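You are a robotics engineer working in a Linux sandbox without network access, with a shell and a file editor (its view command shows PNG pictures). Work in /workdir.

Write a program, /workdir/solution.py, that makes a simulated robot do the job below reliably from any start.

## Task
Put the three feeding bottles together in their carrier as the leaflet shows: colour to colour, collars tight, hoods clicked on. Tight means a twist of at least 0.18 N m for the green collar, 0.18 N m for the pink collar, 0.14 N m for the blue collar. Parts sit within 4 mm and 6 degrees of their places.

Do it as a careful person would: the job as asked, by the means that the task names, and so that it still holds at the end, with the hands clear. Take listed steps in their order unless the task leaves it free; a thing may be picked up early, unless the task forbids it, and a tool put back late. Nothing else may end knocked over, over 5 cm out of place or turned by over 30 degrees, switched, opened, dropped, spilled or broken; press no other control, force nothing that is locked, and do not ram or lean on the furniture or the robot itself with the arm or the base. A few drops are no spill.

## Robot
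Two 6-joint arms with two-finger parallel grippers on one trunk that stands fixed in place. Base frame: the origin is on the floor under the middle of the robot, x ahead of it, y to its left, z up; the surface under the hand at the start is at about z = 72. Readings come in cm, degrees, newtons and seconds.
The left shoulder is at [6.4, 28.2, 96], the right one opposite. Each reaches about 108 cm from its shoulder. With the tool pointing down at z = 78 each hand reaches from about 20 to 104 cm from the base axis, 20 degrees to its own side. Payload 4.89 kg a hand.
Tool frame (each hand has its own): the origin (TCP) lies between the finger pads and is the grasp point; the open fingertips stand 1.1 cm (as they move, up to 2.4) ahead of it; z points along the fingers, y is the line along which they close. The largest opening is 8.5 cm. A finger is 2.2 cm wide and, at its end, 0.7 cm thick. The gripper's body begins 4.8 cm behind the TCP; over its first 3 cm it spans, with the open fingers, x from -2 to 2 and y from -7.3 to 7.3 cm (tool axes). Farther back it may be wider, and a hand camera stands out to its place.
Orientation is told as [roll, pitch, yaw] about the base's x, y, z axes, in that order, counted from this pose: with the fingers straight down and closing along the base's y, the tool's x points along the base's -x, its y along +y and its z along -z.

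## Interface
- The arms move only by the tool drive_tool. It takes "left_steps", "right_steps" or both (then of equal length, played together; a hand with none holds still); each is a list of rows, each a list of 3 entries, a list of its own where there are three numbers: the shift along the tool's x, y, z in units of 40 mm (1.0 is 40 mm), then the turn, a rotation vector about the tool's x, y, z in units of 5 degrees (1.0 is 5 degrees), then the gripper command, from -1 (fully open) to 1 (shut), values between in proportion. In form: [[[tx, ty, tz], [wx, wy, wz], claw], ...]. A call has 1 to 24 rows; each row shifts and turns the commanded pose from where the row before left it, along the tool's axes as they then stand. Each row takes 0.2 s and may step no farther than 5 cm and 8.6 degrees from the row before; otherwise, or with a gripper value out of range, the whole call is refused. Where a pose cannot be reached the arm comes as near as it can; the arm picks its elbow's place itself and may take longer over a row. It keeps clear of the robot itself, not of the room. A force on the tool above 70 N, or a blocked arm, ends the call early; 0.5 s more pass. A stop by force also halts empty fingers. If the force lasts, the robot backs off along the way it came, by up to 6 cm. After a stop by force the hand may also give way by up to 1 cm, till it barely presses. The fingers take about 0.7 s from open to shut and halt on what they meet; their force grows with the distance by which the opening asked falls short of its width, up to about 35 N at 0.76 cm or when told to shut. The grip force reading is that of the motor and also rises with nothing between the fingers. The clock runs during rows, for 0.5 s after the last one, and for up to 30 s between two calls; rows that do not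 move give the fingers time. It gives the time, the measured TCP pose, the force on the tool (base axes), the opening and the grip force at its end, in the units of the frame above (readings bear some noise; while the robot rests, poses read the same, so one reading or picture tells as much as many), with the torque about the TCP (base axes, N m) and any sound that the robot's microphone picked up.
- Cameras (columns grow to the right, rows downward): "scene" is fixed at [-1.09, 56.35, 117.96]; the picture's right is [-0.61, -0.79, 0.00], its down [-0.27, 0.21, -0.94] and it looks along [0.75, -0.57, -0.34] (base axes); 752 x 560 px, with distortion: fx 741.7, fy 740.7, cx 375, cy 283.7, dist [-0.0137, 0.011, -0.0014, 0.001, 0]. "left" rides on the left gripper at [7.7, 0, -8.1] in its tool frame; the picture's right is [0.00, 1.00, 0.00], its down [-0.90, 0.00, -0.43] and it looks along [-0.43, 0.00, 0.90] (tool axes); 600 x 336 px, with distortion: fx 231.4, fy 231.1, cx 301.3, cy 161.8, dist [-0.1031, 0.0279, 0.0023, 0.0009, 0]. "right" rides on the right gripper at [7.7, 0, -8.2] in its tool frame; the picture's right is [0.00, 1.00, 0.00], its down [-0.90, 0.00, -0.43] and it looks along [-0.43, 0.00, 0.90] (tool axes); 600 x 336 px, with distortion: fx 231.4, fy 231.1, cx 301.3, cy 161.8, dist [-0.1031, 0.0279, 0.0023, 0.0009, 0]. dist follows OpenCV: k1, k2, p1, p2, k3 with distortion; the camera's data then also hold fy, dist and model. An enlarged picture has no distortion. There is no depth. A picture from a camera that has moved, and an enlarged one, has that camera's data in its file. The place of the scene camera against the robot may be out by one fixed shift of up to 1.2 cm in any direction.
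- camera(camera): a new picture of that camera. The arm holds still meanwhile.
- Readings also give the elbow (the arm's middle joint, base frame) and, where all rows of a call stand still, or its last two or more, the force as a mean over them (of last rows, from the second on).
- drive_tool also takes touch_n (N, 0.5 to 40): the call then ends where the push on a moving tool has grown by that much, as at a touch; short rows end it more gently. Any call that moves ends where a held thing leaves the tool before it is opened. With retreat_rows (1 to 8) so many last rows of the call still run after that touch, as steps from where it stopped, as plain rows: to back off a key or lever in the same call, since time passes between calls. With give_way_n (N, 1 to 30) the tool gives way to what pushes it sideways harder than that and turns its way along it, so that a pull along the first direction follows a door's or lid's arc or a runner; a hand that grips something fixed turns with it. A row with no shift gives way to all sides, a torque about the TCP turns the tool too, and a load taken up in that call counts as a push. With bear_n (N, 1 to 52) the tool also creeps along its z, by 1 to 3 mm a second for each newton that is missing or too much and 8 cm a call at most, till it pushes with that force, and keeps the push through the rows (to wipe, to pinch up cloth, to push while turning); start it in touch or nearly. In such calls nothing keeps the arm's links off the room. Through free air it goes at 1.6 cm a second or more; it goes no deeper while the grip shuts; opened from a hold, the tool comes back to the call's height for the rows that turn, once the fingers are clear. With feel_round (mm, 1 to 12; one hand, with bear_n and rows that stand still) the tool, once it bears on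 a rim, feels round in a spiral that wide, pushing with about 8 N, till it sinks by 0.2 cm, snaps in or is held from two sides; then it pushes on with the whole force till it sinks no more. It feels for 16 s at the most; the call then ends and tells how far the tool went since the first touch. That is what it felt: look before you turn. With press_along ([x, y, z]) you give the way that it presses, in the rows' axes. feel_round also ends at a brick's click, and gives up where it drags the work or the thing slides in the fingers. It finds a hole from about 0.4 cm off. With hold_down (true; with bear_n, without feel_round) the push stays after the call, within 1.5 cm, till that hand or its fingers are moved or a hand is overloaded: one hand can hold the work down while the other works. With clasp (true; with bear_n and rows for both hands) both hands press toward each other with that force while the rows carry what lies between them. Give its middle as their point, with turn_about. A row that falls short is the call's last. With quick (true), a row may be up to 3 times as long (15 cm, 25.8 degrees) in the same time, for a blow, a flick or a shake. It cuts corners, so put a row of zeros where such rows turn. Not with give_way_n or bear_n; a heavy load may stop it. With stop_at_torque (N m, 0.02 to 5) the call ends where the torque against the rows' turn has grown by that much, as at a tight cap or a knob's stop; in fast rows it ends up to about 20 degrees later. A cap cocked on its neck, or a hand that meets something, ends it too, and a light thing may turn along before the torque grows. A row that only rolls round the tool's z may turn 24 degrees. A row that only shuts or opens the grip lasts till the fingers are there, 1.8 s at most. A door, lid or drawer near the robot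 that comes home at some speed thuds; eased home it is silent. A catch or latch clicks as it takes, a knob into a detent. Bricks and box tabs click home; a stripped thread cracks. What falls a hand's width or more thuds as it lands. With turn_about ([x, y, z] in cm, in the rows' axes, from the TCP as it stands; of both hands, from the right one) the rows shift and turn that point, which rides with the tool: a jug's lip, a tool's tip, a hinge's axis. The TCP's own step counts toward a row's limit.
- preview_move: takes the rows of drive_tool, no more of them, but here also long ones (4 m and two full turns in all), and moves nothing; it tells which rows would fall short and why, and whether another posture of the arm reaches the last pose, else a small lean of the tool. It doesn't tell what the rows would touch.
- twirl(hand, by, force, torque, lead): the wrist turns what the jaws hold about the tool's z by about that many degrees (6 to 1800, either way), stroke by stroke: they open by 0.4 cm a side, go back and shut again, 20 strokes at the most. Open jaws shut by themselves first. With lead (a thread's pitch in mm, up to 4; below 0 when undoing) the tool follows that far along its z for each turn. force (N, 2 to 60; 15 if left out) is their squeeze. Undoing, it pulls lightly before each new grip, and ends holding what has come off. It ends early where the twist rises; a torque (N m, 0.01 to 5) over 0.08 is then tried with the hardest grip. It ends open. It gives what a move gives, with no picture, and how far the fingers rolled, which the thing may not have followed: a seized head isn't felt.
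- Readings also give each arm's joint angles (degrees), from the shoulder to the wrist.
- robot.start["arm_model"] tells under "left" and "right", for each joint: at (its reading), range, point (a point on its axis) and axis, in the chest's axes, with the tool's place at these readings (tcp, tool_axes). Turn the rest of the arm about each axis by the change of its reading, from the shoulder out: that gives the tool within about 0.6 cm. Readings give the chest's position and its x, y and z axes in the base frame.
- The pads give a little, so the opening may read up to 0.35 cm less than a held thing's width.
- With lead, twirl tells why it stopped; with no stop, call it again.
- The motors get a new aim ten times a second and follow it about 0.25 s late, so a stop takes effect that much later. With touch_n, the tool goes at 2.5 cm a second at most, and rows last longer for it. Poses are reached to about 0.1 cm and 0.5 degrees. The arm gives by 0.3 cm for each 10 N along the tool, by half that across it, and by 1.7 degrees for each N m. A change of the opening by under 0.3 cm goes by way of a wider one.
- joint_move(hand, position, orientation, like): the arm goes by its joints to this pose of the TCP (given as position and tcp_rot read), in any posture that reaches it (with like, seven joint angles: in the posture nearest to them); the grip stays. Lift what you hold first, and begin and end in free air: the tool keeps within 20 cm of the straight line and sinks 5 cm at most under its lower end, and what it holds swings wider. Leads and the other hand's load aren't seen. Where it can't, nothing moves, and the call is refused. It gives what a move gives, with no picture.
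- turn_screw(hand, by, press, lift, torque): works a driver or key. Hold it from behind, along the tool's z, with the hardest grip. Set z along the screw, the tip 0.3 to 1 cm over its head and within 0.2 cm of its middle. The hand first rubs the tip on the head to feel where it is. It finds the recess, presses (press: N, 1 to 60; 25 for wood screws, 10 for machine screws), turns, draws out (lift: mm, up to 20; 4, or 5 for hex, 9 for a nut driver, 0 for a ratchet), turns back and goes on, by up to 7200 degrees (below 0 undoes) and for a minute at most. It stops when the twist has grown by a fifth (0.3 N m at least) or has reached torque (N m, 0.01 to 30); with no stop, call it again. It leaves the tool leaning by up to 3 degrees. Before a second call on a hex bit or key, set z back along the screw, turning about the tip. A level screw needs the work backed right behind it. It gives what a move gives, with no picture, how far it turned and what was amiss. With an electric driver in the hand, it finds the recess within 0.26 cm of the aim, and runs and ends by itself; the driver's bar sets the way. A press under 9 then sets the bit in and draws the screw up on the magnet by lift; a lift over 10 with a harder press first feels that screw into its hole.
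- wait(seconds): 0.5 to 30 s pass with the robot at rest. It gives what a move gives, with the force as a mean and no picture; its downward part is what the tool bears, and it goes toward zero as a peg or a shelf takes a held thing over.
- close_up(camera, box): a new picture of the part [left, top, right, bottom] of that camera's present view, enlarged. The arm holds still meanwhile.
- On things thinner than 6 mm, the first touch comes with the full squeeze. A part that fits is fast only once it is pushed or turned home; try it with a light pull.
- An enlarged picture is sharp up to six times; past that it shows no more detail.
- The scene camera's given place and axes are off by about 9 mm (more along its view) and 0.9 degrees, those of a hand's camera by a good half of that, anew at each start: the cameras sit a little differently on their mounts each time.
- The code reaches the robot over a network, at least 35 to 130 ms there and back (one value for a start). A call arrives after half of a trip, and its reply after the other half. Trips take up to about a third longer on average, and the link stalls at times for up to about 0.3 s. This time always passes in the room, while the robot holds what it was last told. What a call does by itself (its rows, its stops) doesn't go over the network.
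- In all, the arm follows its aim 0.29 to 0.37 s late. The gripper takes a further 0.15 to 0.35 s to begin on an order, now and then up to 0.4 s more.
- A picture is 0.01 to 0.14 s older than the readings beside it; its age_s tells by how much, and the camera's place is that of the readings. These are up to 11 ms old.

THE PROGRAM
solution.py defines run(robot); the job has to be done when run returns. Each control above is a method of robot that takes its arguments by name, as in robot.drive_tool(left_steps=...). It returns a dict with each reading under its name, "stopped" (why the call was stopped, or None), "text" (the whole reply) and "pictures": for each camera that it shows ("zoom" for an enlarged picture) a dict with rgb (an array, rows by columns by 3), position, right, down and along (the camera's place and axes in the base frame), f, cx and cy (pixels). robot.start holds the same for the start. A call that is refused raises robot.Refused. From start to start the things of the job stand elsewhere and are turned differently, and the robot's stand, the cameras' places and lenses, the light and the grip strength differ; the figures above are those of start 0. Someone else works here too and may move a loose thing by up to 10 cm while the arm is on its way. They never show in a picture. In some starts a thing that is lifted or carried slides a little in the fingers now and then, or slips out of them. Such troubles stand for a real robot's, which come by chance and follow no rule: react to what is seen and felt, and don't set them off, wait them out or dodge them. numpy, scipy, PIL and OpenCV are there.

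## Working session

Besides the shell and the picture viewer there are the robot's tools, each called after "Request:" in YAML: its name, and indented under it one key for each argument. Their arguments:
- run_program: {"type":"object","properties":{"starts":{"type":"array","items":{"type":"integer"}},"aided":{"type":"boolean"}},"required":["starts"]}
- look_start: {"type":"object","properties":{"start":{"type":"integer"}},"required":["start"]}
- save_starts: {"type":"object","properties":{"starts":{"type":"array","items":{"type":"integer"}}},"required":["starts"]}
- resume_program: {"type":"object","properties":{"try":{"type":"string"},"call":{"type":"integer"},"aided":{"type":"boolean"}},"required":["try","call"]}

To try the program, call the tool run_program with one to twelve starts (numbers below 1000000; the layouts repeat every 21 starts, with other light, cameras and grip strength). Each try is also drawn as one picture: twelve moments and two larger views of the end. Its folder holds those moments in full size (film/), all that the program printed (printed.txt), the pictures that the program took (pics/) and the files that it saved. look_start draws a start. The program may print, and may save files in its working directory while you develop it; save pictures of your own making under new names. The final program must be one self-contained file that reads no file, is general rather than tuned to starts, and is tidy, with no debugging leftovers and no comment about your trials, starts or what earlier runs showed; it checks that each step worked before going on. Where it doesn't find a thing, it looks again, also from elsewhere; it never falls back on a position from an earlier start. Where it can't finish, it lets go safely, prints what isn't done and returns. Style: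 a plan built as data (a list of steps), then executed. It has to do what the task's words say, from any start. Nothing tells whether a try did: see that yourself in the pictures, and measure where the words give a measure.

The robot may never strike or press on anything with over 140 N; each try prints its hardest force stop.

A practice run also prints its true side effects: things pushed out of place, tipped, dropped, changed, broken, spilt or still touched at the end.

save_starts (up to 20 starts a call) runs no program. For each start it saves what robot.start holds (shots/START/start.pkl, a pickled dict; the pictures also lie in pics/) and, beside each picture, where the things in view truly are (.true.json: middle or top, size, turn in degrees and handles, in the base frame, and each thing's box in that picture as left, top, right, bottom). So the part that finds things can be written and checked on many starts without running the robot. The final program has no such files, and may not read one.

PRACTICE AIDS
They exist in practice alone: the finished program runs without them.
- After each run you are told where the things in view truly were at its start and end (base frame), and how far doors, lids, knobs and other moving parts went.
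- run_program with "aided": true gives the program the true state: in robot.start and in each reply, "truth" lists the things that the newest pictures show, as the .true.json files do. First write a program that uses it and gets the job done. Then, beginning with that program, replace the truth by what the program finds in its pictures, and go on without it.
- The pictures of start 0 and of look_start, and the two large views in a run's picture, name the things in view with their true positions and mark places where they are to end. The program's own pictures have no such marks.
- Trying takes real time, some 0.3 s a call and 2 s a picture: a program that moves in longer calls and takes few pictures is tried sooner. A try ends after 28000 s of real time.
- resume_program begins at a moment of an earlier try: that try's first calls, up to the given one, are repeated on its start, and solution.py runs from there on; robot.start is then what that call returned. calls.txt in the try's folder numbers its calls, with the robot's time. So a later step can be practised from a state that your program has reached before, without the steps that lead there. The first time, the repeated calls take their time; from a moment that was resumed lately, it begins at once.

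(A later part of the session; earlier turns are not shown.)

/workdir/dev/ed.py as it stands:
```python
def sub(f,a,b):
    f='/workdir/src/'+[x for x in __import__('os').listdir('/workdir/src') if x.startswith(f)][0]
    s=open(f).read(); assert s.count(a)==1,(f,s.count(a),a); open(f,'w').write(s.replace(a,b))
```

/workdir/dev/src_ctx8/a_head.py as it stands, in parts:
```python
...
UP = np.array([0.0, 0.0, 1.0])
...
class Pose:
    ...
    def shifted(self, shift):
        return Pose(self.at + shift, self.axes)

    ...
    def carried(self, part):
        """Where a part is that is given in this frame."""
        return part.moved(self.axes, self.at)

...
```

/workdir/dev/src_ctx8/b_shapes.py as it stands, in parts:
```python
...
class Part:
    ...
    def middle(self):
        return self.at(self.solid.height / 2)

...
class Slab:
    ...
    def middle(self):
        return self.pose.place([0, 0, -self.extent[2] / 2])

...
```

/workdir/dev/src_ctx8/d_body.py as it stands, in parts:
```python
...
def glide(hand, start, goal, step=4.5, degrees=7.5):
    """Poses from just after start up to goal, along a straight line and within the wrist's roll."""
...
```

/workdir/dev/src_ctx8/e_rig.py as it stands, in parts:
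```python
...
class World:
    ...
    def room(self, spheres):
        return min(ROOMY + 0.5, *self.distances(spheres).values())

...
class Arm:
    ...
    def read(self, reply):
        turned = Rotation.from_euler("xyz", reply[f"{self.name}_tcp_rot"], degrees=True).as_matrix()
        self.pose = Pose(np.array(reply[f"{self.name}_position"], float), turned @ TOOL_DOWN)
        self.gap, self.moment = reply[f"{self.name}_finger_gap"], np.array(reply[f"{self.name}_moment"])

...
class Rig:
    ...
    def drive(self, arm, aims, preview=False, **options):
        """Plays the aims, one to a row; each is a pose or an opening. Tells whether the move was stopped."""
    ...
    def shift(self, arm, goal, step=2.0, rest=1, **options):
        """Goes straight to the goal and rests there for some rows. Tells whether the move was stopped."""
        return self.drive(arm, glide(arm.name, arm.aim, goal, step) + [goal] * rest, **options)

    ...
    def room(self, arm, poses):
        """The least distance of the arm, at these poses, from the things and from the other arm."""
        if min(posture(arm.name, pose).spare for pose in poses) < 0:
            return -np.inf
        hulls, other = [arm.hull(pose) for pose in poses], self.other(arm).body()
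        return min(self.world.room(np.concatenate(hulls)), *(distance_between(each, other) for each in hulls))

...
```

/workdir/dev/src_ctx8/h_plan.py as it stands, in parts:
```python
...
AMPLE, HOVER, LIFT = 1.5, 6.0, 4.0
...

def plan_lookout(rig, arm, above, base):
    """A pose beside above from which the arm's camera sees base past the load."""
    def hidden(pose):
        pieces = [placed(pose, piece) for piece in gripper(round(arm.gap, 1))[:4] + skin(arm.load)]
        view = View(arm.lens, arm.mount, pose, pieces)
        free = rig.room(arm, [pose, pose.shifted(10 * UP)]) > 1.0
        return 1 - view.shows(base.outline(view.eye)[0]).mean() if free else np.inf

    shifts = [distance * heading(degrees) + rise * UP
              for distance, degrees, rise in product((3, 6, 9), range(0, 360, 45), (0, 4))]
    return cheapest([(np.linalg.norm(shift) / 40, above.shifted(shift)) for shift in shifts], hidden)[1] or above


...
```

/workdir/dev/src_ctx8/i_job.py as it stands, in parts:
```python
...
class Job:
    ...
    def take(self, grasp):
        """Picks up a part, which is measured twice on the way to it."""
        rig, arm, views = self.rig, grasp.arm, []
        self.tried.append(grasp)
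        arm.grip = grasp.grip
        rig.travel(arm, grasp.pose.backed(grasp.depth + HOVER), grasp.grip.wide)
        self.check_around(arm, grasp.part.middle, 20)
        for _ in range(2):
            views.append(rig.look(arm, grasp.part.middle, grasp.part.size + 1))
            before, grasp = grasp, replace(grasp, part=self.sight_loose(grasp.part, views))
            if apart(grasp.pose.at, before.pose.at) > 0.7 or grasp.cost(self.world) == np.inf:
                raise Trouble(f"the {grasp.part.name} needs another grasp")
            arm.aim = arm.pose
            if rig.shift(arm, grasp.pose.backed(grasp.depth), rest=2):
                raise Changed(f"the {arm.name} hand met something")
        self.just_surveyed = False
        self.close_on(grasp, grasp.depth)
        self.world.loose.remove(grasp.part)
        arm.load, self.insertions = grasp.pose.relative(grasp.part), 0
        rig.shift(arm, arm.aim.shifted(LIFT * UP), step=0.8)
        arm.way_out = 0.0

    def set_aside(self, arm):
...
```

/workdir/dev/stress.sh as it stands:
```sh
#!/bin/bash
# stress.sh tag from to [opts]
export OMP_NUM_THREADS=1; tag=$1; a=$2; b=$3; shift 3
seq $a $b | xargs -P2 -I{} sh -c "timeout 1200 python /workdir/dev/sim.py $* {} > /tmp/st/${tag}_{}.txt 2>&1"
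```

```bash
cd /workdir && python - <<'E'
exec(open('/workdir/dev/ed.py').read())
sub('h','''def plan_lookout(rig, arm, above, base):''','''def plan_lift(rig, arm):
    """The way up with the load. From the front of the table it goes on at a slant, away from the edge."""
    lifted = arm.aim.shifted(LIFT * UP)
    inward = min(rig.world.board.middle[0] - 6 - lifted.carried(arm.load).middle[0], 10)
    slants = [glide(arm.name, lifted, lifted.shifted(inward * np.array([1, 0, slope])), 2.5)
              for slope in (0.3, 0.8) if inward > 2]
    slant = next((slant for slant in slants if rig.room(arm, slant) > AMPLE), [])
    way = glide(arm.name, arm.aim, lifted, 0.8) + slant
    return way + way[-1:]


def plan_lookout(rig, arm, above, base):''')
sub('i','''        rig.shift(arm, arm.aim.shifted(LIFT * UP), step=0.8)
        arm.way_out = 0.0
''','''        rig.drive(arm, plan_lift(rig, arm))
        arm.way_out = 0.0
''')
E
cat dev/sim.py | head -150
```

```text
# logic mock: sim.py [event=...] starts
import glob,pickle,sys,time,copy
for f in sorted(glob.glob('/workdir/src/*.py')): exec(compile(open(f).read(),f,'exec'))
sys.path.insert(0,'/workdir/dev'); from mock import Mock
class Sim(Mock):
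    Refused=KeyboardInterrupt
    def __init__(s,n,opt):
        Mock.__init__(s,n%20); D=pickle.load(open(f'/workdir/dev/worlds/{n}.pkl','rb')); s.opt=opt; s.rng=np.random.default_rng(int(opt.get('seed',0))+n)
        w=s.w=World(); w.carrier=Carrier(Pose(D['c'],np.eye(3)),COLOURS); w.board=Slab('board','slate',Pose(D['c']+[-6,0,-.6],np.eye(3)),np.array([30,74,1.]))
        s.pegs=[Part('peg','grey',w.board.pose.place([-9,y,0])) for y in(17,24.5,32)]; s.leaf=Slab('leaflet','paper',Pose(*D['leaf']),np.array([29.7,42,17.]))
        w.fixed=[w.board,s.leaf]+s.pegs; w.loose=[Part(*a) for a in D['parts']]; s.held={}; s.twist=Counter(); s.gap={h:8.5 for h in HANDS}; s.hits=Counter(); s.r.update(stopped=None,text=''); s.picks=0; s.seated=set()
    def rest(s,p,tilt=None,radius=8):
        for k in range(200):
            t=s.rng.choice(RESTS[p.kind] if s.opt.get('any') or p.kind in('hood','collar') else RESTS[p.kind][p.kind=='tube':2]) if tilt is None else tilt; ax=turn(heading(s.rng.uniform(0,360)),t)@UP
            q=Part(p.kind,p.colour,np.r_[p.middle[:2]+s.rng.uniform(-1,1,2)*radius*(1+k/50),0]-ax*p.solid.height/2,ax); X=q.surface(); q.foot=q.foot+UP*((s.w.ground(X)-X[:,2]).max()); X=q.surface()
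            if X[:,0].min()>s.w.board.pose.at[0]-19 and all(o is p or o.kind in GROUND or o.distance(X).min()>.5 for o in s.w.things()): break
        p.foot,p.axis=q.foot,q.axis; print('   sim: put',p.name,'at',p.middle.round(1),'tilt',round(p.tilt))
    def drive_tool(s,**k):
        h='left' if 'left_steps' in k else 'right'; stop=None; text=''; s.calls+=1; assert 0<len(k[h+'_steps'])<=24
        for row in k[h+'_steps']:
            old=Pose(*s.P[h]); t=s.t; Mock.drive_tool(s,**{h+'_steps':[row]}); s.t=t+.2; s.calls-=1; P=Pose(*s.P[h]); ask=(1-row[2])*4.25
            if posture(h,P).spare<0: s.hits['joint']+=1
            if h in s.held:
                p,rel,wd=s.held[h]
                if ask>wd: del s.held[h]; s.drop(p)
                elif p in s.seated and ('stop_at_torque' in k or len(s.held)==2 and p.kind in('collar','bottle')):
                    if p.kind=='collar': s.twist[p]+=bearing(old.axes[:,0]@turn(UP,bearing(P.axes[:,0]))); s.r[h+'_moment']=[0,0,max(0,s.twist[p]-700)*.03]; stop=stop or('stop_at_torque' in k and s.twist[p]>704)
                else:
                    q=P.carried(rel); p.foot,p.axis=q.foot,q.axis; s.seated.discard(p)
                    floor=min([c.foot[2]+SEATS[p.kind].height for c in s.w.carrier.cups.values() if apart(c.foot[:2],p.foot[:2])<1] or [p.foot[2]+(s.w.ground(p.surface())-p.surface()[:,2]).max()])
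                    if 'touch_n' in k and p.foot[2]<floor:
                        d=UP*(floor-p.foot[2]); p.foot=p.foot+d; s.P[h]=(P.at+d,P.axes); s.r[h+'_position']=(P.at+d).tolist(); stop='touch'; text='heard: snap'*(p.kind=='hood')
                    elif P.at[2]>88 and s.rng.random()<float(s.opt.get('drop',0)) and p.kind in s.opt.get('kind',p.kind):
                        del s.held[h]; s.rest(p,int(s.opt['tilt']) if 'tilt' in s.opt else None); stop='left'
            elif ask<s.gap[h]-.2:
                for p in s.w.loose:
                    rel=P.relative(p); X=rel.surface(.15); X=X[(abs(X[:,0])<1.1)&(X[:,2]<fingertip(ask+(.45 if p.kind=='tube' else 1.3))-.03)&(X[:,2]>-1.6)&(abs(X[:,1])<s.gap[h]/2+.1)]
                    if len(X) and np.ptp(X[:,1])>ask+.25: s.held[h]=(p,rel,np.ptp(X[:,1])-.05); break
            s.gap[h]=s.r[h+'_finger_gap']=max(ask,s.held[h][2]) if h in s.held else ask
            if h not in s.held: s.r[h+'_moment']=[0,0,0]
            H=hull(h,Pose(*s.P[h]),s.gap[h])
            for o,d in s.w.distances(H).items():
                if d<-.1 and not any(o is v[0] for v in s.held.values()): s.hits[o.kind]+=1
            o=HANDS[h=='left']
            if distance_between(H,hull(o,Pose(*s.P[o]),s.gap[o]))<0: s.hits['arms']+=1
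            if stop: break
        s.t+=.6; return dict(s.r,stopped=stop or None,text=text,time=s.t)
    def drop(s,p):
        if any(v[0] is p for v in s.held.values()): return
        for c in s.w.carrier.cups.values():
            if apart(c.foot[:2],p.foot[:2])<1: p.foot=c.foot+UP*(SEATS[p.kind].height-.6*(s.twist[p]>700)); p.axis=UP; s.seated.add(p); return
        if min(abs(p.tilt-t) for t in RESTS[p.kind])>5: s.rest(p,0 if p.tilt<{'hood':44,'teat':56,'collar':68}.get(p.kind,20) else RESTS[p.kind][1],.5)
        else: print('   sim: set down',p.name,p.middle.round(1),round(p.tilt))
    def camera(s,camera):
        if s.calls>40 and s.rng.random()<float(s.opt.get('move',0)):
            L=[p for p in s.w.loose if p not in s.seated and not any(v[0] is p for v in s.held.values())]
            if L: p=min(L,key=lambda p:apart(p.middle,s.P[camera][0])); s.rest(p,0 if p.tilt<45 else RESTS[p.kind][1],7)
        return Mock.camera(s,camera)
def fit(part,views,reaches,*a,**k):
    if part.kind in('cup','peg'): return replace(part,score=.5)
    t=min((p for p in S.w.loose if p.name==part.name),key=lambda p:apart(p.middle,part.middle))
    return replace(t,foot=t.foot.copy(),score=.5) if apart(t.middle,part.middle)<reaches[0]+.3 else replace(part,score=0.05)
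def filled(part,views,others=()): return .8*(fit(part,views,[1.5]).score>.3)
def detect(wanted,views,world,*a):
    free=[p for p in S.w.loose if p not in S.seated and not any(v[0] is p for v in S.held.values())]; n=Counter(wanted); out=[]
    for p in free:
        if n[p.kind,p.colour]: n[p.kind,p.colour]-=1; out.append(replace(p,foot=p.foot.copy(),score=.5))
    return out
find_carrier=lambda *a:S.w.carrier; fit_carrier=lambda *a,**k:(S.w.carrier,.5); find_board=lambda *a:S.w.board; find_pegs=lambda *a:S.pegs; find_leaflet=lambda *a:S.leaf
_J=Job.__init__
def init(s,r):
    global J; J=s; _J(s,r)
Job.__init__=init
def why(w,arm,stands,work):
    sp=min(posture(arm.name,s[0]).spare for s in stands)
    if sp<4: return -9,f'joint{sp:.0f}'
    X=np.concatenate([hull(arm.name,*s) for s in stands]); a=X[X[:,1]*SIDE[arm.name]<0]
    if len(a) and distance_between(a,parked_beside(arm.name))<ROOMY: return -8,'parked'
    d={t:v for t,v in w.distances(X).items() if t is not work}
    return round(min(d.values()),2),' '.join(f'{t.kind}{v:.1f}' for t,v in d.items() if v<.1)
def explain():
    w=J.world; kind=next(s.part[0] for s in PLAN if not J.has(s))
    for part in [p for p in w.loose if p.kind==kind]:
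        print('  why',part.name,(part.middle-w.carrier.pose.at).round(1),part.axis.round(2),'c',w.carrier.pose.at.round())
        level=unit(np.cross(part.axis,UP) if part.tilt>5 else heading(90))
        for grip in GRIPS[kind]:
            R=[]
            for arm,lean,spin in product(J.rig.arms,range(-150,151,10),range(0,360,15)):
                side=turn(part.axis,spin)@level
                if nominal_load(kind,grip,lean) and angle_between(turn(side,lean)@part.axis,UP)<65:
                    g=Grasp(arm,part,grip,side,lean); P=g.pose
                    R.append((*why(w,arm,[(P,grip.width),(P.shifted(LIFT*UP),grip.width,P.relative(part))]+[(P.backed(b),grip.wide) for b in np.linspace(0,g.depth+HOVER,5)],part),arm.name[0],lean,spin))
            print('    ',grip.width,grip.low,sum(r[0]>.08 for r in R),[(float(r[0]),*r[1:]) for r in sorted(R,reverse=True)[:3]])
opt=dict(a.split('=') for a in sys.argv[1:] if '=' in a)
TRIES=int(opt.get('tries',TRIES))
for n in [int(a) for a in sys.argv[1:] if '=' not in a]:
    S=Sim(n,opt); t=time.time(); run(S); print('==',n,'seated',len(S.seated),'calls',S.calls,'t',round(S.t),'hits',dict(S.hits),'cpu',round(time.time()-t),flush=True)
    if not all(map(J.has,PLAN)): explain()
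```

```bash
cd /workdir && cat dev/dbg.py; ls dev/worlds | tr '\n' ' '
```

```text
# ---- development logging
import pickle, time
RESUME=None
LOG=open('log.txt','w'); VIEWS=[]; TRUTH={}
def log(*a): print(*a,file=LOG,flush=True)
def r2(x): return np.round(x,2).tolist()
def terr(p):
    n=p.kind if p.kind in('teat','tube') else p.colour
    C=[t for t in TRUTH.get('now') or [] if n in t['name'] and t['name'].split()[-1]==p.kind]
    if not C: return ''
    t=min(C,key=lambda t:apart(np.array(t['centre']),p.middle))
    return f"ERR {r2(p.middle-t['centre'])} tilt {p.tilt:.1f}/{t['tilt']}"
class Spy:
    def __init__(s,r): s.r=r; s.start=r.start; s.n=0; s.t=0
    def __getattr__(s,k):
        f=getattr(s.r,k)
        if not callable(f) or isinstance(f,type): return f
        def g(**kw):
            t0=time.time(); r=f(**kw); WALL[k]+=time.time()-t0; s.n+=1; s.t=r.get('time',s.t)
            if k in('camera','close_up'): TRUTH['now']=(r.get('truth') or [])+(TRUTH['last'] if TRUTH.get('n')==s.n-1 else []); TRUTH['last']=r.get('truth') or []; TRUTH['n']=s.n; TRUTH['pic']=r['pictures'].get('zoom') or r['pictures'][kw['camera']]
            elif k=='preview_move':
                if 'short' in r['text']: log('    PREVIEW',r['text'][:300])
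            else:
                ex=[l[:110] for l in r['text'].split('\n') if not l.startswith(('left_','right_','chest','time')) and 'joints allow a turn' not in l and l.strip()]
                h='left' if 'left_steps' in kw else 'right'; o={a:b for a,b in kw.items() if 'steps' not in a and a!='press_along'}
                if ex or VERB: log('    #',s.n,h,o,r[h+'_position'],'gap',r[h+'_finger_gap'],'F',r[h+'_ft_force'],'M',r[h+'_moment'],ex)
            return r
        return g
VERB=False; WALL=Counter(); SET=[]
def wrap(cls,name,show):
    f=getattr(cls,name)
    def g(*a,**k):
        r=f(*a,**k)
        m=show(r,*a[1:],**k)
        if m is not None: log(f'  {name} #{SPY.n} t{SPY.t:.0f}',m)
        return r
    g.__name__=name; setattr(cls,name,g)
_fit=fit; _look=Rig.look; LAST={}
def fit(part,views,*a,**k):
    r=_fit(part,views,*a,**k); LAST['fit']=r
    if len(views)<3: VIEWS.append(dict(n=SPY.n,who=__import__('sys')._getframe(1).f_code.co_name,guess=(part.kind,part.colour,part.foot,part.axis,0,part.pinch),got=(r.foot,r.axis,r.score),views=[v.rec for v in views],truth=TRUTH.get('now')))
    return r
def look(s,arm,*a,**k):
    v=_look(s,arm,*a,**k); pic=dict(TRUTH['pic']); pic['rgb']=cv2.imencode('.jpg',pic['rgb'],[1,97])[1]
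    v.rec=dict(n=SPY.n,hand=arm.name,pic=pic,pose=(arm.pose.at,arm.pose.axes),gap=arm.gap,pieces=[p.astype(np.float32) for p in v.pieces],zoom=bool(a)); ALL.append(v.rec)
    return v
Rig.look=look; ALL=[]
wrap(Job,'sight_loose',lambda r,p,v:f'{r.name} sc {r.score:.2f} d {r2(r.middle-p.middle)} {terr(r)}')
wrap(Job,'sight_standing',lambda r,p,v:f'{r.name} sc {r.score:.2f} d {r2(r.middle-p.middle)} {terr(r)}')
wrap(Job,'sight_load',lambda r,a:f"gap {a.gap} sc {LAST['fit'].score:.2f} change {r:.2f} {terr(a.pose.carried(a.load))}")
wrap(Job,'inspect',lambda r,s:f'{r.name} sc {r.score:.2f} d {r2(r.middle-s.middle)} {terr(r)}')
wrap(Job,'lower',lambda r,a,g,s:f'{r} short {a.pose.carried(a.load).foot[2]-s.foot[2]:.2f} off {r2((a.pose.at-g.at)[:2])} F {r2(a.force)} gap {a.gap}')
_feel=Rig.feel_in
def feel(s,a,f):
    p=a.pose.at; _feel(s,a,f); log('  feel moved',r2(a.pose.at-p))
Rig.feel_in=feel
wrap(Job,'close_on',lambda _,r,w:f'{r.arm.name} w{r.grip.width} gap {r.arm.gap} lean {r.lean}')
wrap(Job,'screw_down',lambda r,t,an,p:f'{r} turned {JOB.turned[p]}')
wrap(Job,'stroke',lambda r,a,s,an,t:f'{r} {an} M {r2(a.moment)} F {r2(a.force)}' if r[1] or VERB else None)
wrap(Job,'find_parts',lambda r,v:' '.join(f'{p.kind[:2]}{p.score:.2f}' for p in JOB.world.loose))
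_note=Job.note
def note(s,t): log(f'TROUBLE #{SPY.n}',t); _note(s,t)
Job.note=note
_init=Job.__init__
def state(j): return dict(world=j.world,arms=[{k:v for k,v in a.__dict__.items() if k!='lens'} for a in j.rig.arms],job={k:v for k,v in j.__dict__.items() if k not in('world','rig','tried')})
def plain(x,memo):
    if id(x) in memo: return memo[id(x)]
    if isinstance(x,dict): return {k:plain(v,memo) for k,v in x.items()}
    if isinstance(x,(list,tuple)): return type(x)(plain(v,memo) for v in x)
    if type(x).__name__ in('World','Part','Pose','Slab','Dot','Carrier','Mount','Grip'): memo[id(x)]=o={'__c':type(x).__name__}; o['d']=plain(x.__dict__,memo); return o
    return x
def fancy(x,memo):
    if isinstance(x,dict) and '__c' in x:
        if id(x) not in memo: memo[id(x)]=o=object.__new__(globals()[x['__c']]); o.__dict__.update(fancy(x['d'],memo))
        return memo[id(x)]
    if isinstance(x,dict): return {k:fancy(v,memo) for k,v in x.items()}
    if isinstance(x,(list,tuple)): return type(x)(fancy(v,memo) for v in x)
    return x
STATES={}
def snap():
    STATES[SPY.n]=pickle.loads(pickle.dumps(plain(state(JOB),{})))
def before(name):
    f=getattr(Job,name)
    def g(*a,**k): snap(); log(f'>{name} #{SPY.n}',*[x for x in a[1:] if isinstance(x,str)]); return f(*a,**k)
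    g.__name__=name; setattr(Job,name,g); return f,g
_m=dict(before(n) for n in('put','tighten','survey','set_aside','make_room','clear_space'))
PLAN=[replace(s,action=_m[s.action]) for s in PLAN]
_settle=Rig.settle
def settle(s,arm,goal,*a):
    e=apart(arm.pose.at,goal.at); n=SPY.n; _settle(s,arm,goal,*a); SET.append((__import__('sys')._getframe(1).f_code.co_name,a,round(e,2),round(apart(arm.pose.at,goal.at),2),SPY.n-n))
Rig.settle=settle
def init(s,r):
    global JOB; JOB=s
    if RESUME:
        r.start=dict(r.start,pictures=pickle.load(open('/workdir/shots/0/start.pkl','rb'))['pictures'])
    _init(s,r)
    if RESUME:
        D=pickle.load(open(f'/workdir/runs/{RESUME[0]}/fits.pkl','rb')); S=fancy(D['states'][RESUME[1]],{}); SPY.n=RESUME[1]
        s.world.__dict__.update(S['world'].__dict__); s.__dict__.update(S['job'])
        for a,d,l in zip(s.rig.arms,S['arms'],D['lens']): a.__dict__.update(d); a.lens=l; a.read(r.start)
Job.__init__=init
_run=run
def run(robot):
    global SPY; SPY=Spy(robot); t=time.process_time()
    try: _run(SPY)
    finally:
        log('cpu',round(time.process_time()-t),'calls',SPY.n,'time',SPY.t)
        log('wall',{k:round(v) for k,v in WALL.items()})
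        pickle.dump(dict(states=STATES,lens=[a.lens for a in JOB.rig.arms],settles=SET,fits=VIEWS,all=ALL,mounts={a.name:(a.mount.shift,a.mount.turn,a.mount.grey) for a in JOB.rig.arms}),open('fits.pkl','wb'))
_read=Arm.read
def read(s,r): _read(s,r); s.force=np.array(r[f'{s.name}_ft_force'])
Arm.read=read
0.pkl 1.pkl 10.pkl 100.pkl 101.pkl 102.pkl 103.pkl 104.pkl 105.pkl 106.pkl 107.pkl 108.pkl 109.pkl 11.pkl 110.pkl 111.pkl 112.pkl 113.pkl 114.pkl 115.pkl 116.pkl 117.pkl 118.pkl 119.pkl 12.pkl 120.pkl 121.pkl 122.pkl 123.pkl 124.pkl 125.pkl 126.pkl 127.pkl 128.pkl 129.pkl 13.pkl 130.pkl 131.pkl 132.pkl 133.pkl 134.pkl 135.pkl 136.pkl 137.pkl 138.pkl 139.pkl 14.pkl 140.pkl 141.pkl 142.pkl 143.pkl 144.pkl 145.pkl 146.pkl 147.pkl 148.pkl 149.pkl 15.pkl 150.pkl 151.pkl 152.pkl 153.pkl 154.pkl 155.pkl 156.pkl 157.pkl 158.pkl 159.pkl 16.pkl 160.pkl 161.pkl 162.pkl 163.pkl 164.pkl 165.pkl 166.pkl 167.pkl 168.pkl 169.pkl 17.pkl 170.pkl 171.pkl 172.pkl 173.pkl 174.pkl 175.pkl 176.pkl 177.pkl 178.pkl 179.pkl 18.pkl 180.pkl 181.pkl 182.pkl 183.pkl 184.pkl 185.pkl 186.pkl 187.pkl 188.pkl 189.pkl 19.pkl 190.pkl 191.pkl 192.pkl 193.pkl 194.pkl 195.pkl 196.pkl 197.pkl 198.pkl 199.pkl 2.pkl 200.pkl 201.pkl 202.pkl 203.pkl 204.pkl 205.pkl 206.pkl 207.pkl 208.pkl 209.pkl 210.pkl 211.pkl 212.pkl 213.pkl 214.pkl 215.pkl 216.pkl 217.pkl 218.pkl 219.pkl 3.pkl 4.pkl 5.pkl 6.pkl 7.pkl 8.pkl 9.pkl 
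```

```bash
cd /workdir && mkdir -p /tmp/st && time dev/stress.sh n 0 19; cat /tmp/st/n_*.txt | grep -v "tight at\|All three\|sim:"
```

```text
== 0 seated 15 calls 400 t 897 hits {} cpu 28
== 1 seated 15 calls 398 t 885 hits {} cpu 24
Trying to put the bottle at the pink mark: there is no way to bring the pink bottle to its place.
== 10 seated 15 calls 431 t 983 hits {} cpu 96
== 11 seated 15 calls 400 t 896 hits {} cpu 27
Trying to put the bottle at the blue mark: there is no way to bring the blue bottle to its place.
== 12 seated 15 calls 419 t 936 hits {} cpu 67
== 13 seated 15 calls 412 t 949 hits {} cpu 42
== 14 seated 15 calls 397 t 888 hits {} cpu 31
Trying to put the tube at the blue mark: there is no way to bring the white tube to its place.
== 15 seated 15 calls 419 t 938 hits {} cpu 85
== 16 seated 15 calls 399 t 900 hits {} cpu 38
/workdir/src/e_rig.py:107: UserWarning: Gimbal lock detected. Setting third angle to zero since it is not possible to uniquely determine all angles.
  reply = self.robot.drive_tool(**steps, **options)
== 17 seated 15 calls 409 t 949 hits {} cpu 94
== 18 seated 15 calls 424 t 960 hits {} cpu 96
== 19 seated 15 calls 398 t 896 hits {} cpu 37
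/workdir/src/e_rig.py:107: UserWarning: Gimbal lock detected. Setting third angle to zero since it is not possible to uniquely determine all angles.
  reply = self.robot.drive_tool(**steps, **options)
== 2 seated 15 calls 407 t 929 hits {} cpu 38
== 3 seated 15 calls 405 t 918 hits {} cpu 29
== 4 seated 15 calls 400 t 892 hits {} cpu 28
== 5 seated 15 calls 411 t 934 hits {} cpu 37
Trying to put the bottle at the pink mark: there is no way to bring the pink bottle to its place.
== 6 seated 15 calls 427 t 964 hits {} cpu 69
== 7 seated 15 calls 398 t 893 hits {} cpu 33
== 8 seated 15 calls 403 t 903 hits {} cpu 30
Trying to put the bottle at the pink mark: there is no way to bring the pink bottle to its place.
== 9 seated 15 calls 420 t 943 hits {} cpu 91
real	8m37.833s
user	16m0.292s
sys	0m6.026s
```

```bash
cd /workdir && cat src/c_view.py && dev/mk.sh && awk 'length>126' solution.py | wc -l; python -m pyflakes solution.py 2>&1 | head; grep -n "open(\|pickle\|truth\|start 0\|run 0" solution.py
```

```text
# ---------------------------------------------------------------- pictures

SPOKES = unit([spoke for spoke in product((-1, 0, 1), repeat=3) if any(spoke)])


class Mount:
    """How a hand camera really sits, against its nominal place (a shift and a turn in its own axes),
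    and the log colour in which it shows the grey board."""

    def __init__(self):
        self.shift, self.turn, self.grey = np.zeros(3), np.zeros(3), np.zeros(3)


class View:
    """A hand camera's picture, taken with the tool at that pose. pieces are the sets of balls, such as
    the fingers, that are in its way."""

    def __init__(self, picture, mount, tool, pieces=()):
        self.rgb, self.mount, self.tool, self.pieces = picture["rgb"], mount, tool, pieces
        self.f = np.array([picture["f"], picture.get("fy", picture["f"])], float)
        self.centre = np.array([picture["cx"], picture["cy"]], float) - 0.5
        self.dist = np.array(picture.get("dist", np.zeros(5)), float)
        self.size = np.array(self.rgb.shape[1::-1])
        self.levels, self.masks = [np.log(self.rgb.astype(np.float32) + 12)], {}
        self.update()

    def update(self):
        """Takes up the mount's present calibration."""
        self.eye = self.tool.place(CAMERA.at + CAMERA.axes @ self.mount.shift)
        self.axes = self.tool.axes @ CAMERA.axes @ Rotation.from_rotvec(self.mount.turn).as_matrix()
        self.cover = None

    def project(self, points):
        local = (points - self.eye) @ self.axes
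        x, y = np.clip(np.moveaxis(local[..., :2] / np.maximum(local[..., 2:], 0.5), -1, 0), -4, 4)
        k1, k2, p1, p2, k3 = self.dist
        r2 = x * x + y * y
        gain = 1 + r2 * (k1 + r2 * (k2 + r2 * k3))
        bent = np.stack([x * gain + 2 * p1 * x * y + p2 * (r2 + 2 * x * x),
                         y * gain + p1 * (r2 + 2 * y * y) + 2 * p2 * x * y], -1)
        return np.where(((local[..., 2] > 0.5) & (r2 < 4))[..., None], bent * self.f + self.centre, -1e3)

    def pixel_size(self, point):
        return max((point - self.eye) @ self.axes[:, 2], 1.0) / self.f[0]

    def locate(self, points):
        """The rows and columns of the points, and which of them are in the picture and not behind the gripper."""
        if self.cover is None:
            self.cover = np.full(self.rgb.shape[:2], np.inf, np.float32)
            for piece in self.pieces:
                rim = (piece[:, None, :3] + (piece[:, None, 3:] + 0.05) * SPOKES).reshape(-1, 3)
                np.minimum(self.cover, ((rim - self.eye) @ self.axes[:, 2]).min(), out=self.cover, where=self.area(rim))
        pixels = self.project(points)
        inside = np.all((pixels > 2) & (pixels < self.size - 3), axis=-1)
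        u, v = np.moveaxis(np.where(inside[..., None], pixels + 0.5, 0).astype(int), -1, 0)
        return v, u, inside & ((points - self.eye) @ self.axes[:, 2] < self.cover[v, u])

    def area(self, points):
        """The pixels within the outline of the points."""
        pixels, mask = self.project(points), np.zeros(self.rgb.shape[:2], np.uint8)
        pixels = pixels[pixels[:, 0] != -1e3]
        if len(pixels) > 2:
            cv2.fillConvexPoly(mask, cv2.convexHull(pixels.astype(np.int32)), 1)
        return mask > 0

    def shows(self, points):
        return self.locate(points)[2]

    def coloured(self, colour):
        """How much each pixel looks like that colour, from 0 to 1, and where that tells anything:
        wide white areas, such as the floor, do not."""
        if colour not in self.masks:
            red, green, blue = np.moveaxis(cv2.GaussianBlur(self.levels[0], None, 0.6) - self.mount.grey, -1, 0)
            warm, greenish, light = red - blue, green - (red + blue) / 2, (red + green + blue) / 3
            ramps = {"green": [(greenish, 0.12, 0.22)], "pink": [(greenish, -0.1, -0.2)], "blue": [(warm, -0.14, -0.28)],
                     "amber": [(warm, 0.54, 0.68), (greenish, -0.05, 0.02)],
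                     "white": [(warm, 0.02, 0.06), (warm, 0.28, 0.18), (np.abs(greenish), 0.08, 0.04), (light, -0.45, 0.1)]}
            mask = np.prod([np.clip((x - none) / (full - none), 0, 1) for x, none, full in ramps[colour]], axis=0)
            telling = np.ones(mask.shape, bool)
            if colour == "white":
                width = int(5 * self.f[0] / max(self.eye[2] - 78, 10))
                wide = cv2.morphologyEx(np.uint8(mask > 0.15), cv2.MORPH_CLOSE, np.ones((3, 3)))
                wide = cv2.morphologyEx(wide, cv2.MORPH_OPEN, np.ones((width, width)))
                telling = cv2.dilate(wide, np.ones((width // 4 + 1,) * 2)) == 0
            self.masks[colour] = mask, telling
        return self.masks[colour]

    def sample(self, points, grain=0.0):
        """Log colours where the points (rows, columns, 3) fall, smoothed to about grain pixels."""
        level = int(np.clip(np.log2(max(grain, 1)), 0, 4))
        while len(self.levels) <= level:
            self.levels.append(cv2.pyrDown(self.levels[-1]))
        pixels = (self.project(points) / 2 ** level).astype(np.float32)
        return cv2.remap(self.levels[level], pixels, None, cv2.INTER_LINEAR, borderMode=cv2.BORDER_REPLICATE)


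class Edges:
    """A part's predicted edges in one picture, with how much the picture looks like that edge at
    each offset along their normals."""
    STEPS = 24

    def __init__(self, part, view, reach, others=()):
        points, normals, free = part.outline(view.eye)
        seen = view.shows(points) & view.shows(points + 0.15 * normals)
        self.share = seen.mean() if len(seen) else 0.0
        for other in others:
            if seen.any():
                seen[seen] = ~other.hides(points[seen], view.eye)
        self.points, self.normals, self.free, self.view = points[seen], normals[seen], free[seen], view
        self.count = int(seen.sum())
        if not self.count:
            return
        pixel = view.pixel_size(self.points.mean(axis=0))
        self.step = max(reach / self.STEPS, pixel / 2)
        self.blur = max(2 * self.step, pixel, 0.025)
        offsets = self.step * np.arange(-self.STEPS, self.STEPS + 1)
        colours = view.sample(self.points[:, None] + offsets[:, None] * self.normals[:, None], self.blur / pixel)
        sigma = self.blur / self.step
        fall = -ndimage.gaussian_filter1d(colours, sigma, axis=1, order=1, mode="nearest") * sigma * 3.0
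        plain = np.hypot(0.7 * fall.mean(-1), 1.5 * fall.std(-1))
        signed = fall @ np.array(TINTS.get(part.colour, (0, 0, 0)), np.float32)
        weight = np.where(self.free, 0.15, 1.0)[:, None] if part.kind != "dot" else 0.0
        self.strength = weight * plain + (1 - weight) * signed if part.colour in TINTS else plain
        self.likeness = np.tanh(self.strength / 0.2) * np.where(self.free, 1.0, 0.5)[:, None]

    def nearest(self, expected, spread):
        """The offset of the likeliest edge about each expected offset, and its weight."""
        s = self.strength
        index = np.arange(1, s.shape[1] - 1)
        peak = (s[:, 1:-1] >= s[:, :-2]) & (s[:, 1:-1] > s[:, 2:])
        miss = ((index - self.STEPS) * self.step - expected[:, None]) / max(spread, 1.5 * self.step)
        merit = np.where(peak, np.maximum(self.likeness[:, 1:-1], 0), 0) * np.exp(-0.5 * miss ** 2)
        best, rows = merit.argmax(axis=1) + 1, np.arange(len(s))
        a, b, c = s[rows, best - 1], s[rows, best], s[rows, best + 1]
        vertex = np.clip(0.5 * (a - c) / np.minimum(a - 2 * b + c, -1e-9), -0.5, 0.5)
        return (best + vertex - self.STEPS) * self.step, merit.max(axis=1)


def best_change(edges, slopes, spread, stiffness, pull=0.0, search=True, widths=(2.0, 1.5, 1.0, 1.0)):
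    """The change of the unknowns that lays the edges on the pictures. slopes tells how each edge
    point's offset depends on them; spread is how far each may be off; stiffness and pull state a
    quadratic prior. Returns the change and the mean likeness reached."""
    slope = np.concatenate(slopes)
    step = np.concatenate([np.full(e.count, e.step) for e in edges])
    likeness = np.concatenate([e.likeness for e in edges])
    rows = np.arange(len(slope))

    def merit(changes, use=rows):
        index = np.rint(changes @ slope[use].T / step[use]).astype(int) + Edges.STEPS
        return likeness[use, np.clip(index, 0, 2 * Edges.STEPS)].mean(axis=-1)

    change = np.zeros(slope.shape[1])
    if search:
        random, use = np.random.default_rng(0), rows[::1 + len(rows) // 500]
        shape = np.linalg.cholesky(np.linalg.inv(np.diag(1 / np.square(spread)) + stiffness))
        change = shape @ shape.T @ (pull + change)
        for scale in (1.0, 0.6, 0.35, 0.2):
            trials = change + scale * np.r_[np.zeros((1, len(change))), random.normal(size=(300, len(change)))] @ shape.T
            cost = 0.5 * np.sum(trials @ stiffness * trials, axis=1) - trials @ (pull + 0 * change)
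            change = trials[np.argmax(merit(trials, use) - 0.003 * cost)]
    for width in widths:
        found = [e.nearest(s @ change, width * e.blur) for e, s in zip(edges, slopes)]
        offset, weight = (np.concatenate(column) for column in zip(*found))
        weight = weight / np.concatenate([np.full(e.count, 2 * e.blur) for e in edges]) ** 2
        normal = slope.T @ (weight[:, None] * slope) + stiffness + np.diag(0.1 / np.square(spread))
        change = np.linalg.solve(normal, slope.T @ (weight * offset) + pull)
    return change, float(merit(change))


def neighbours(part, things):
    """The things that may hide some of the part."""
    return [thing for thing in things
            if isinstance(thing, Part) and thing is not part and apart(thing.middle, part.middle) < 20]


def fit(part, views, reaches, things=(), lean=10.0, prior=None):
    """The part moved so that its edges lie on those in the views, searching as far as each of the
    reaches in turn. lean is how many degrees its axis may be off (with 0 it is kept); prior(part)
    gives further (direction, point, distance, tolerance) conditions on where points of it lie."""
    others = neighbours(part, things)
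    for stage, reach in enumerate(reaches):
        edges = [e for e in (Edges(part, view, reach, others) for view in views) if e.count > 8]
        if not edges:
            return replace(part, score=0.0)
        middle, turns = part.middle, np.array(across(part.axis)).T

        def slope(points, normals):
            return np.c_[normals, np.cross(points - middle, normals) @ turns]

        stiffness, pull = np.diag([0, 0, 0, 1e10, 1e10]) * (lean == 0), np.zeros(5)
        for direction, point, distance, tolerance in prior(part) if prior else ():
            row = slope(point[None], direction[None])[0]
            stiffness += np.outer(row, row) / tolerance ** 2
            pull += row * (distance - point @ direction) / tolerance ** 2
        spread = np.array([0.4 * reach] * 3 + [np.radians(lean + 0.1) * reach / reaches[0]] * 2)
        change, score = best_change(edges, [slope(e.points, e.normals) for e in edges], spread, stiffness, pull,
                                    search=stage == 0 or reach > 0.3)
        axis = Rotation.from_rotvec(turns @ change[3:]).apply(part.axis)
        part = replace(part, foot=middle + change[:3] - axis * part.solid.height / 2, axis=axis, score=score)
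    return part


1999 solution.py
0
python3.13: No module named pyflakes
```

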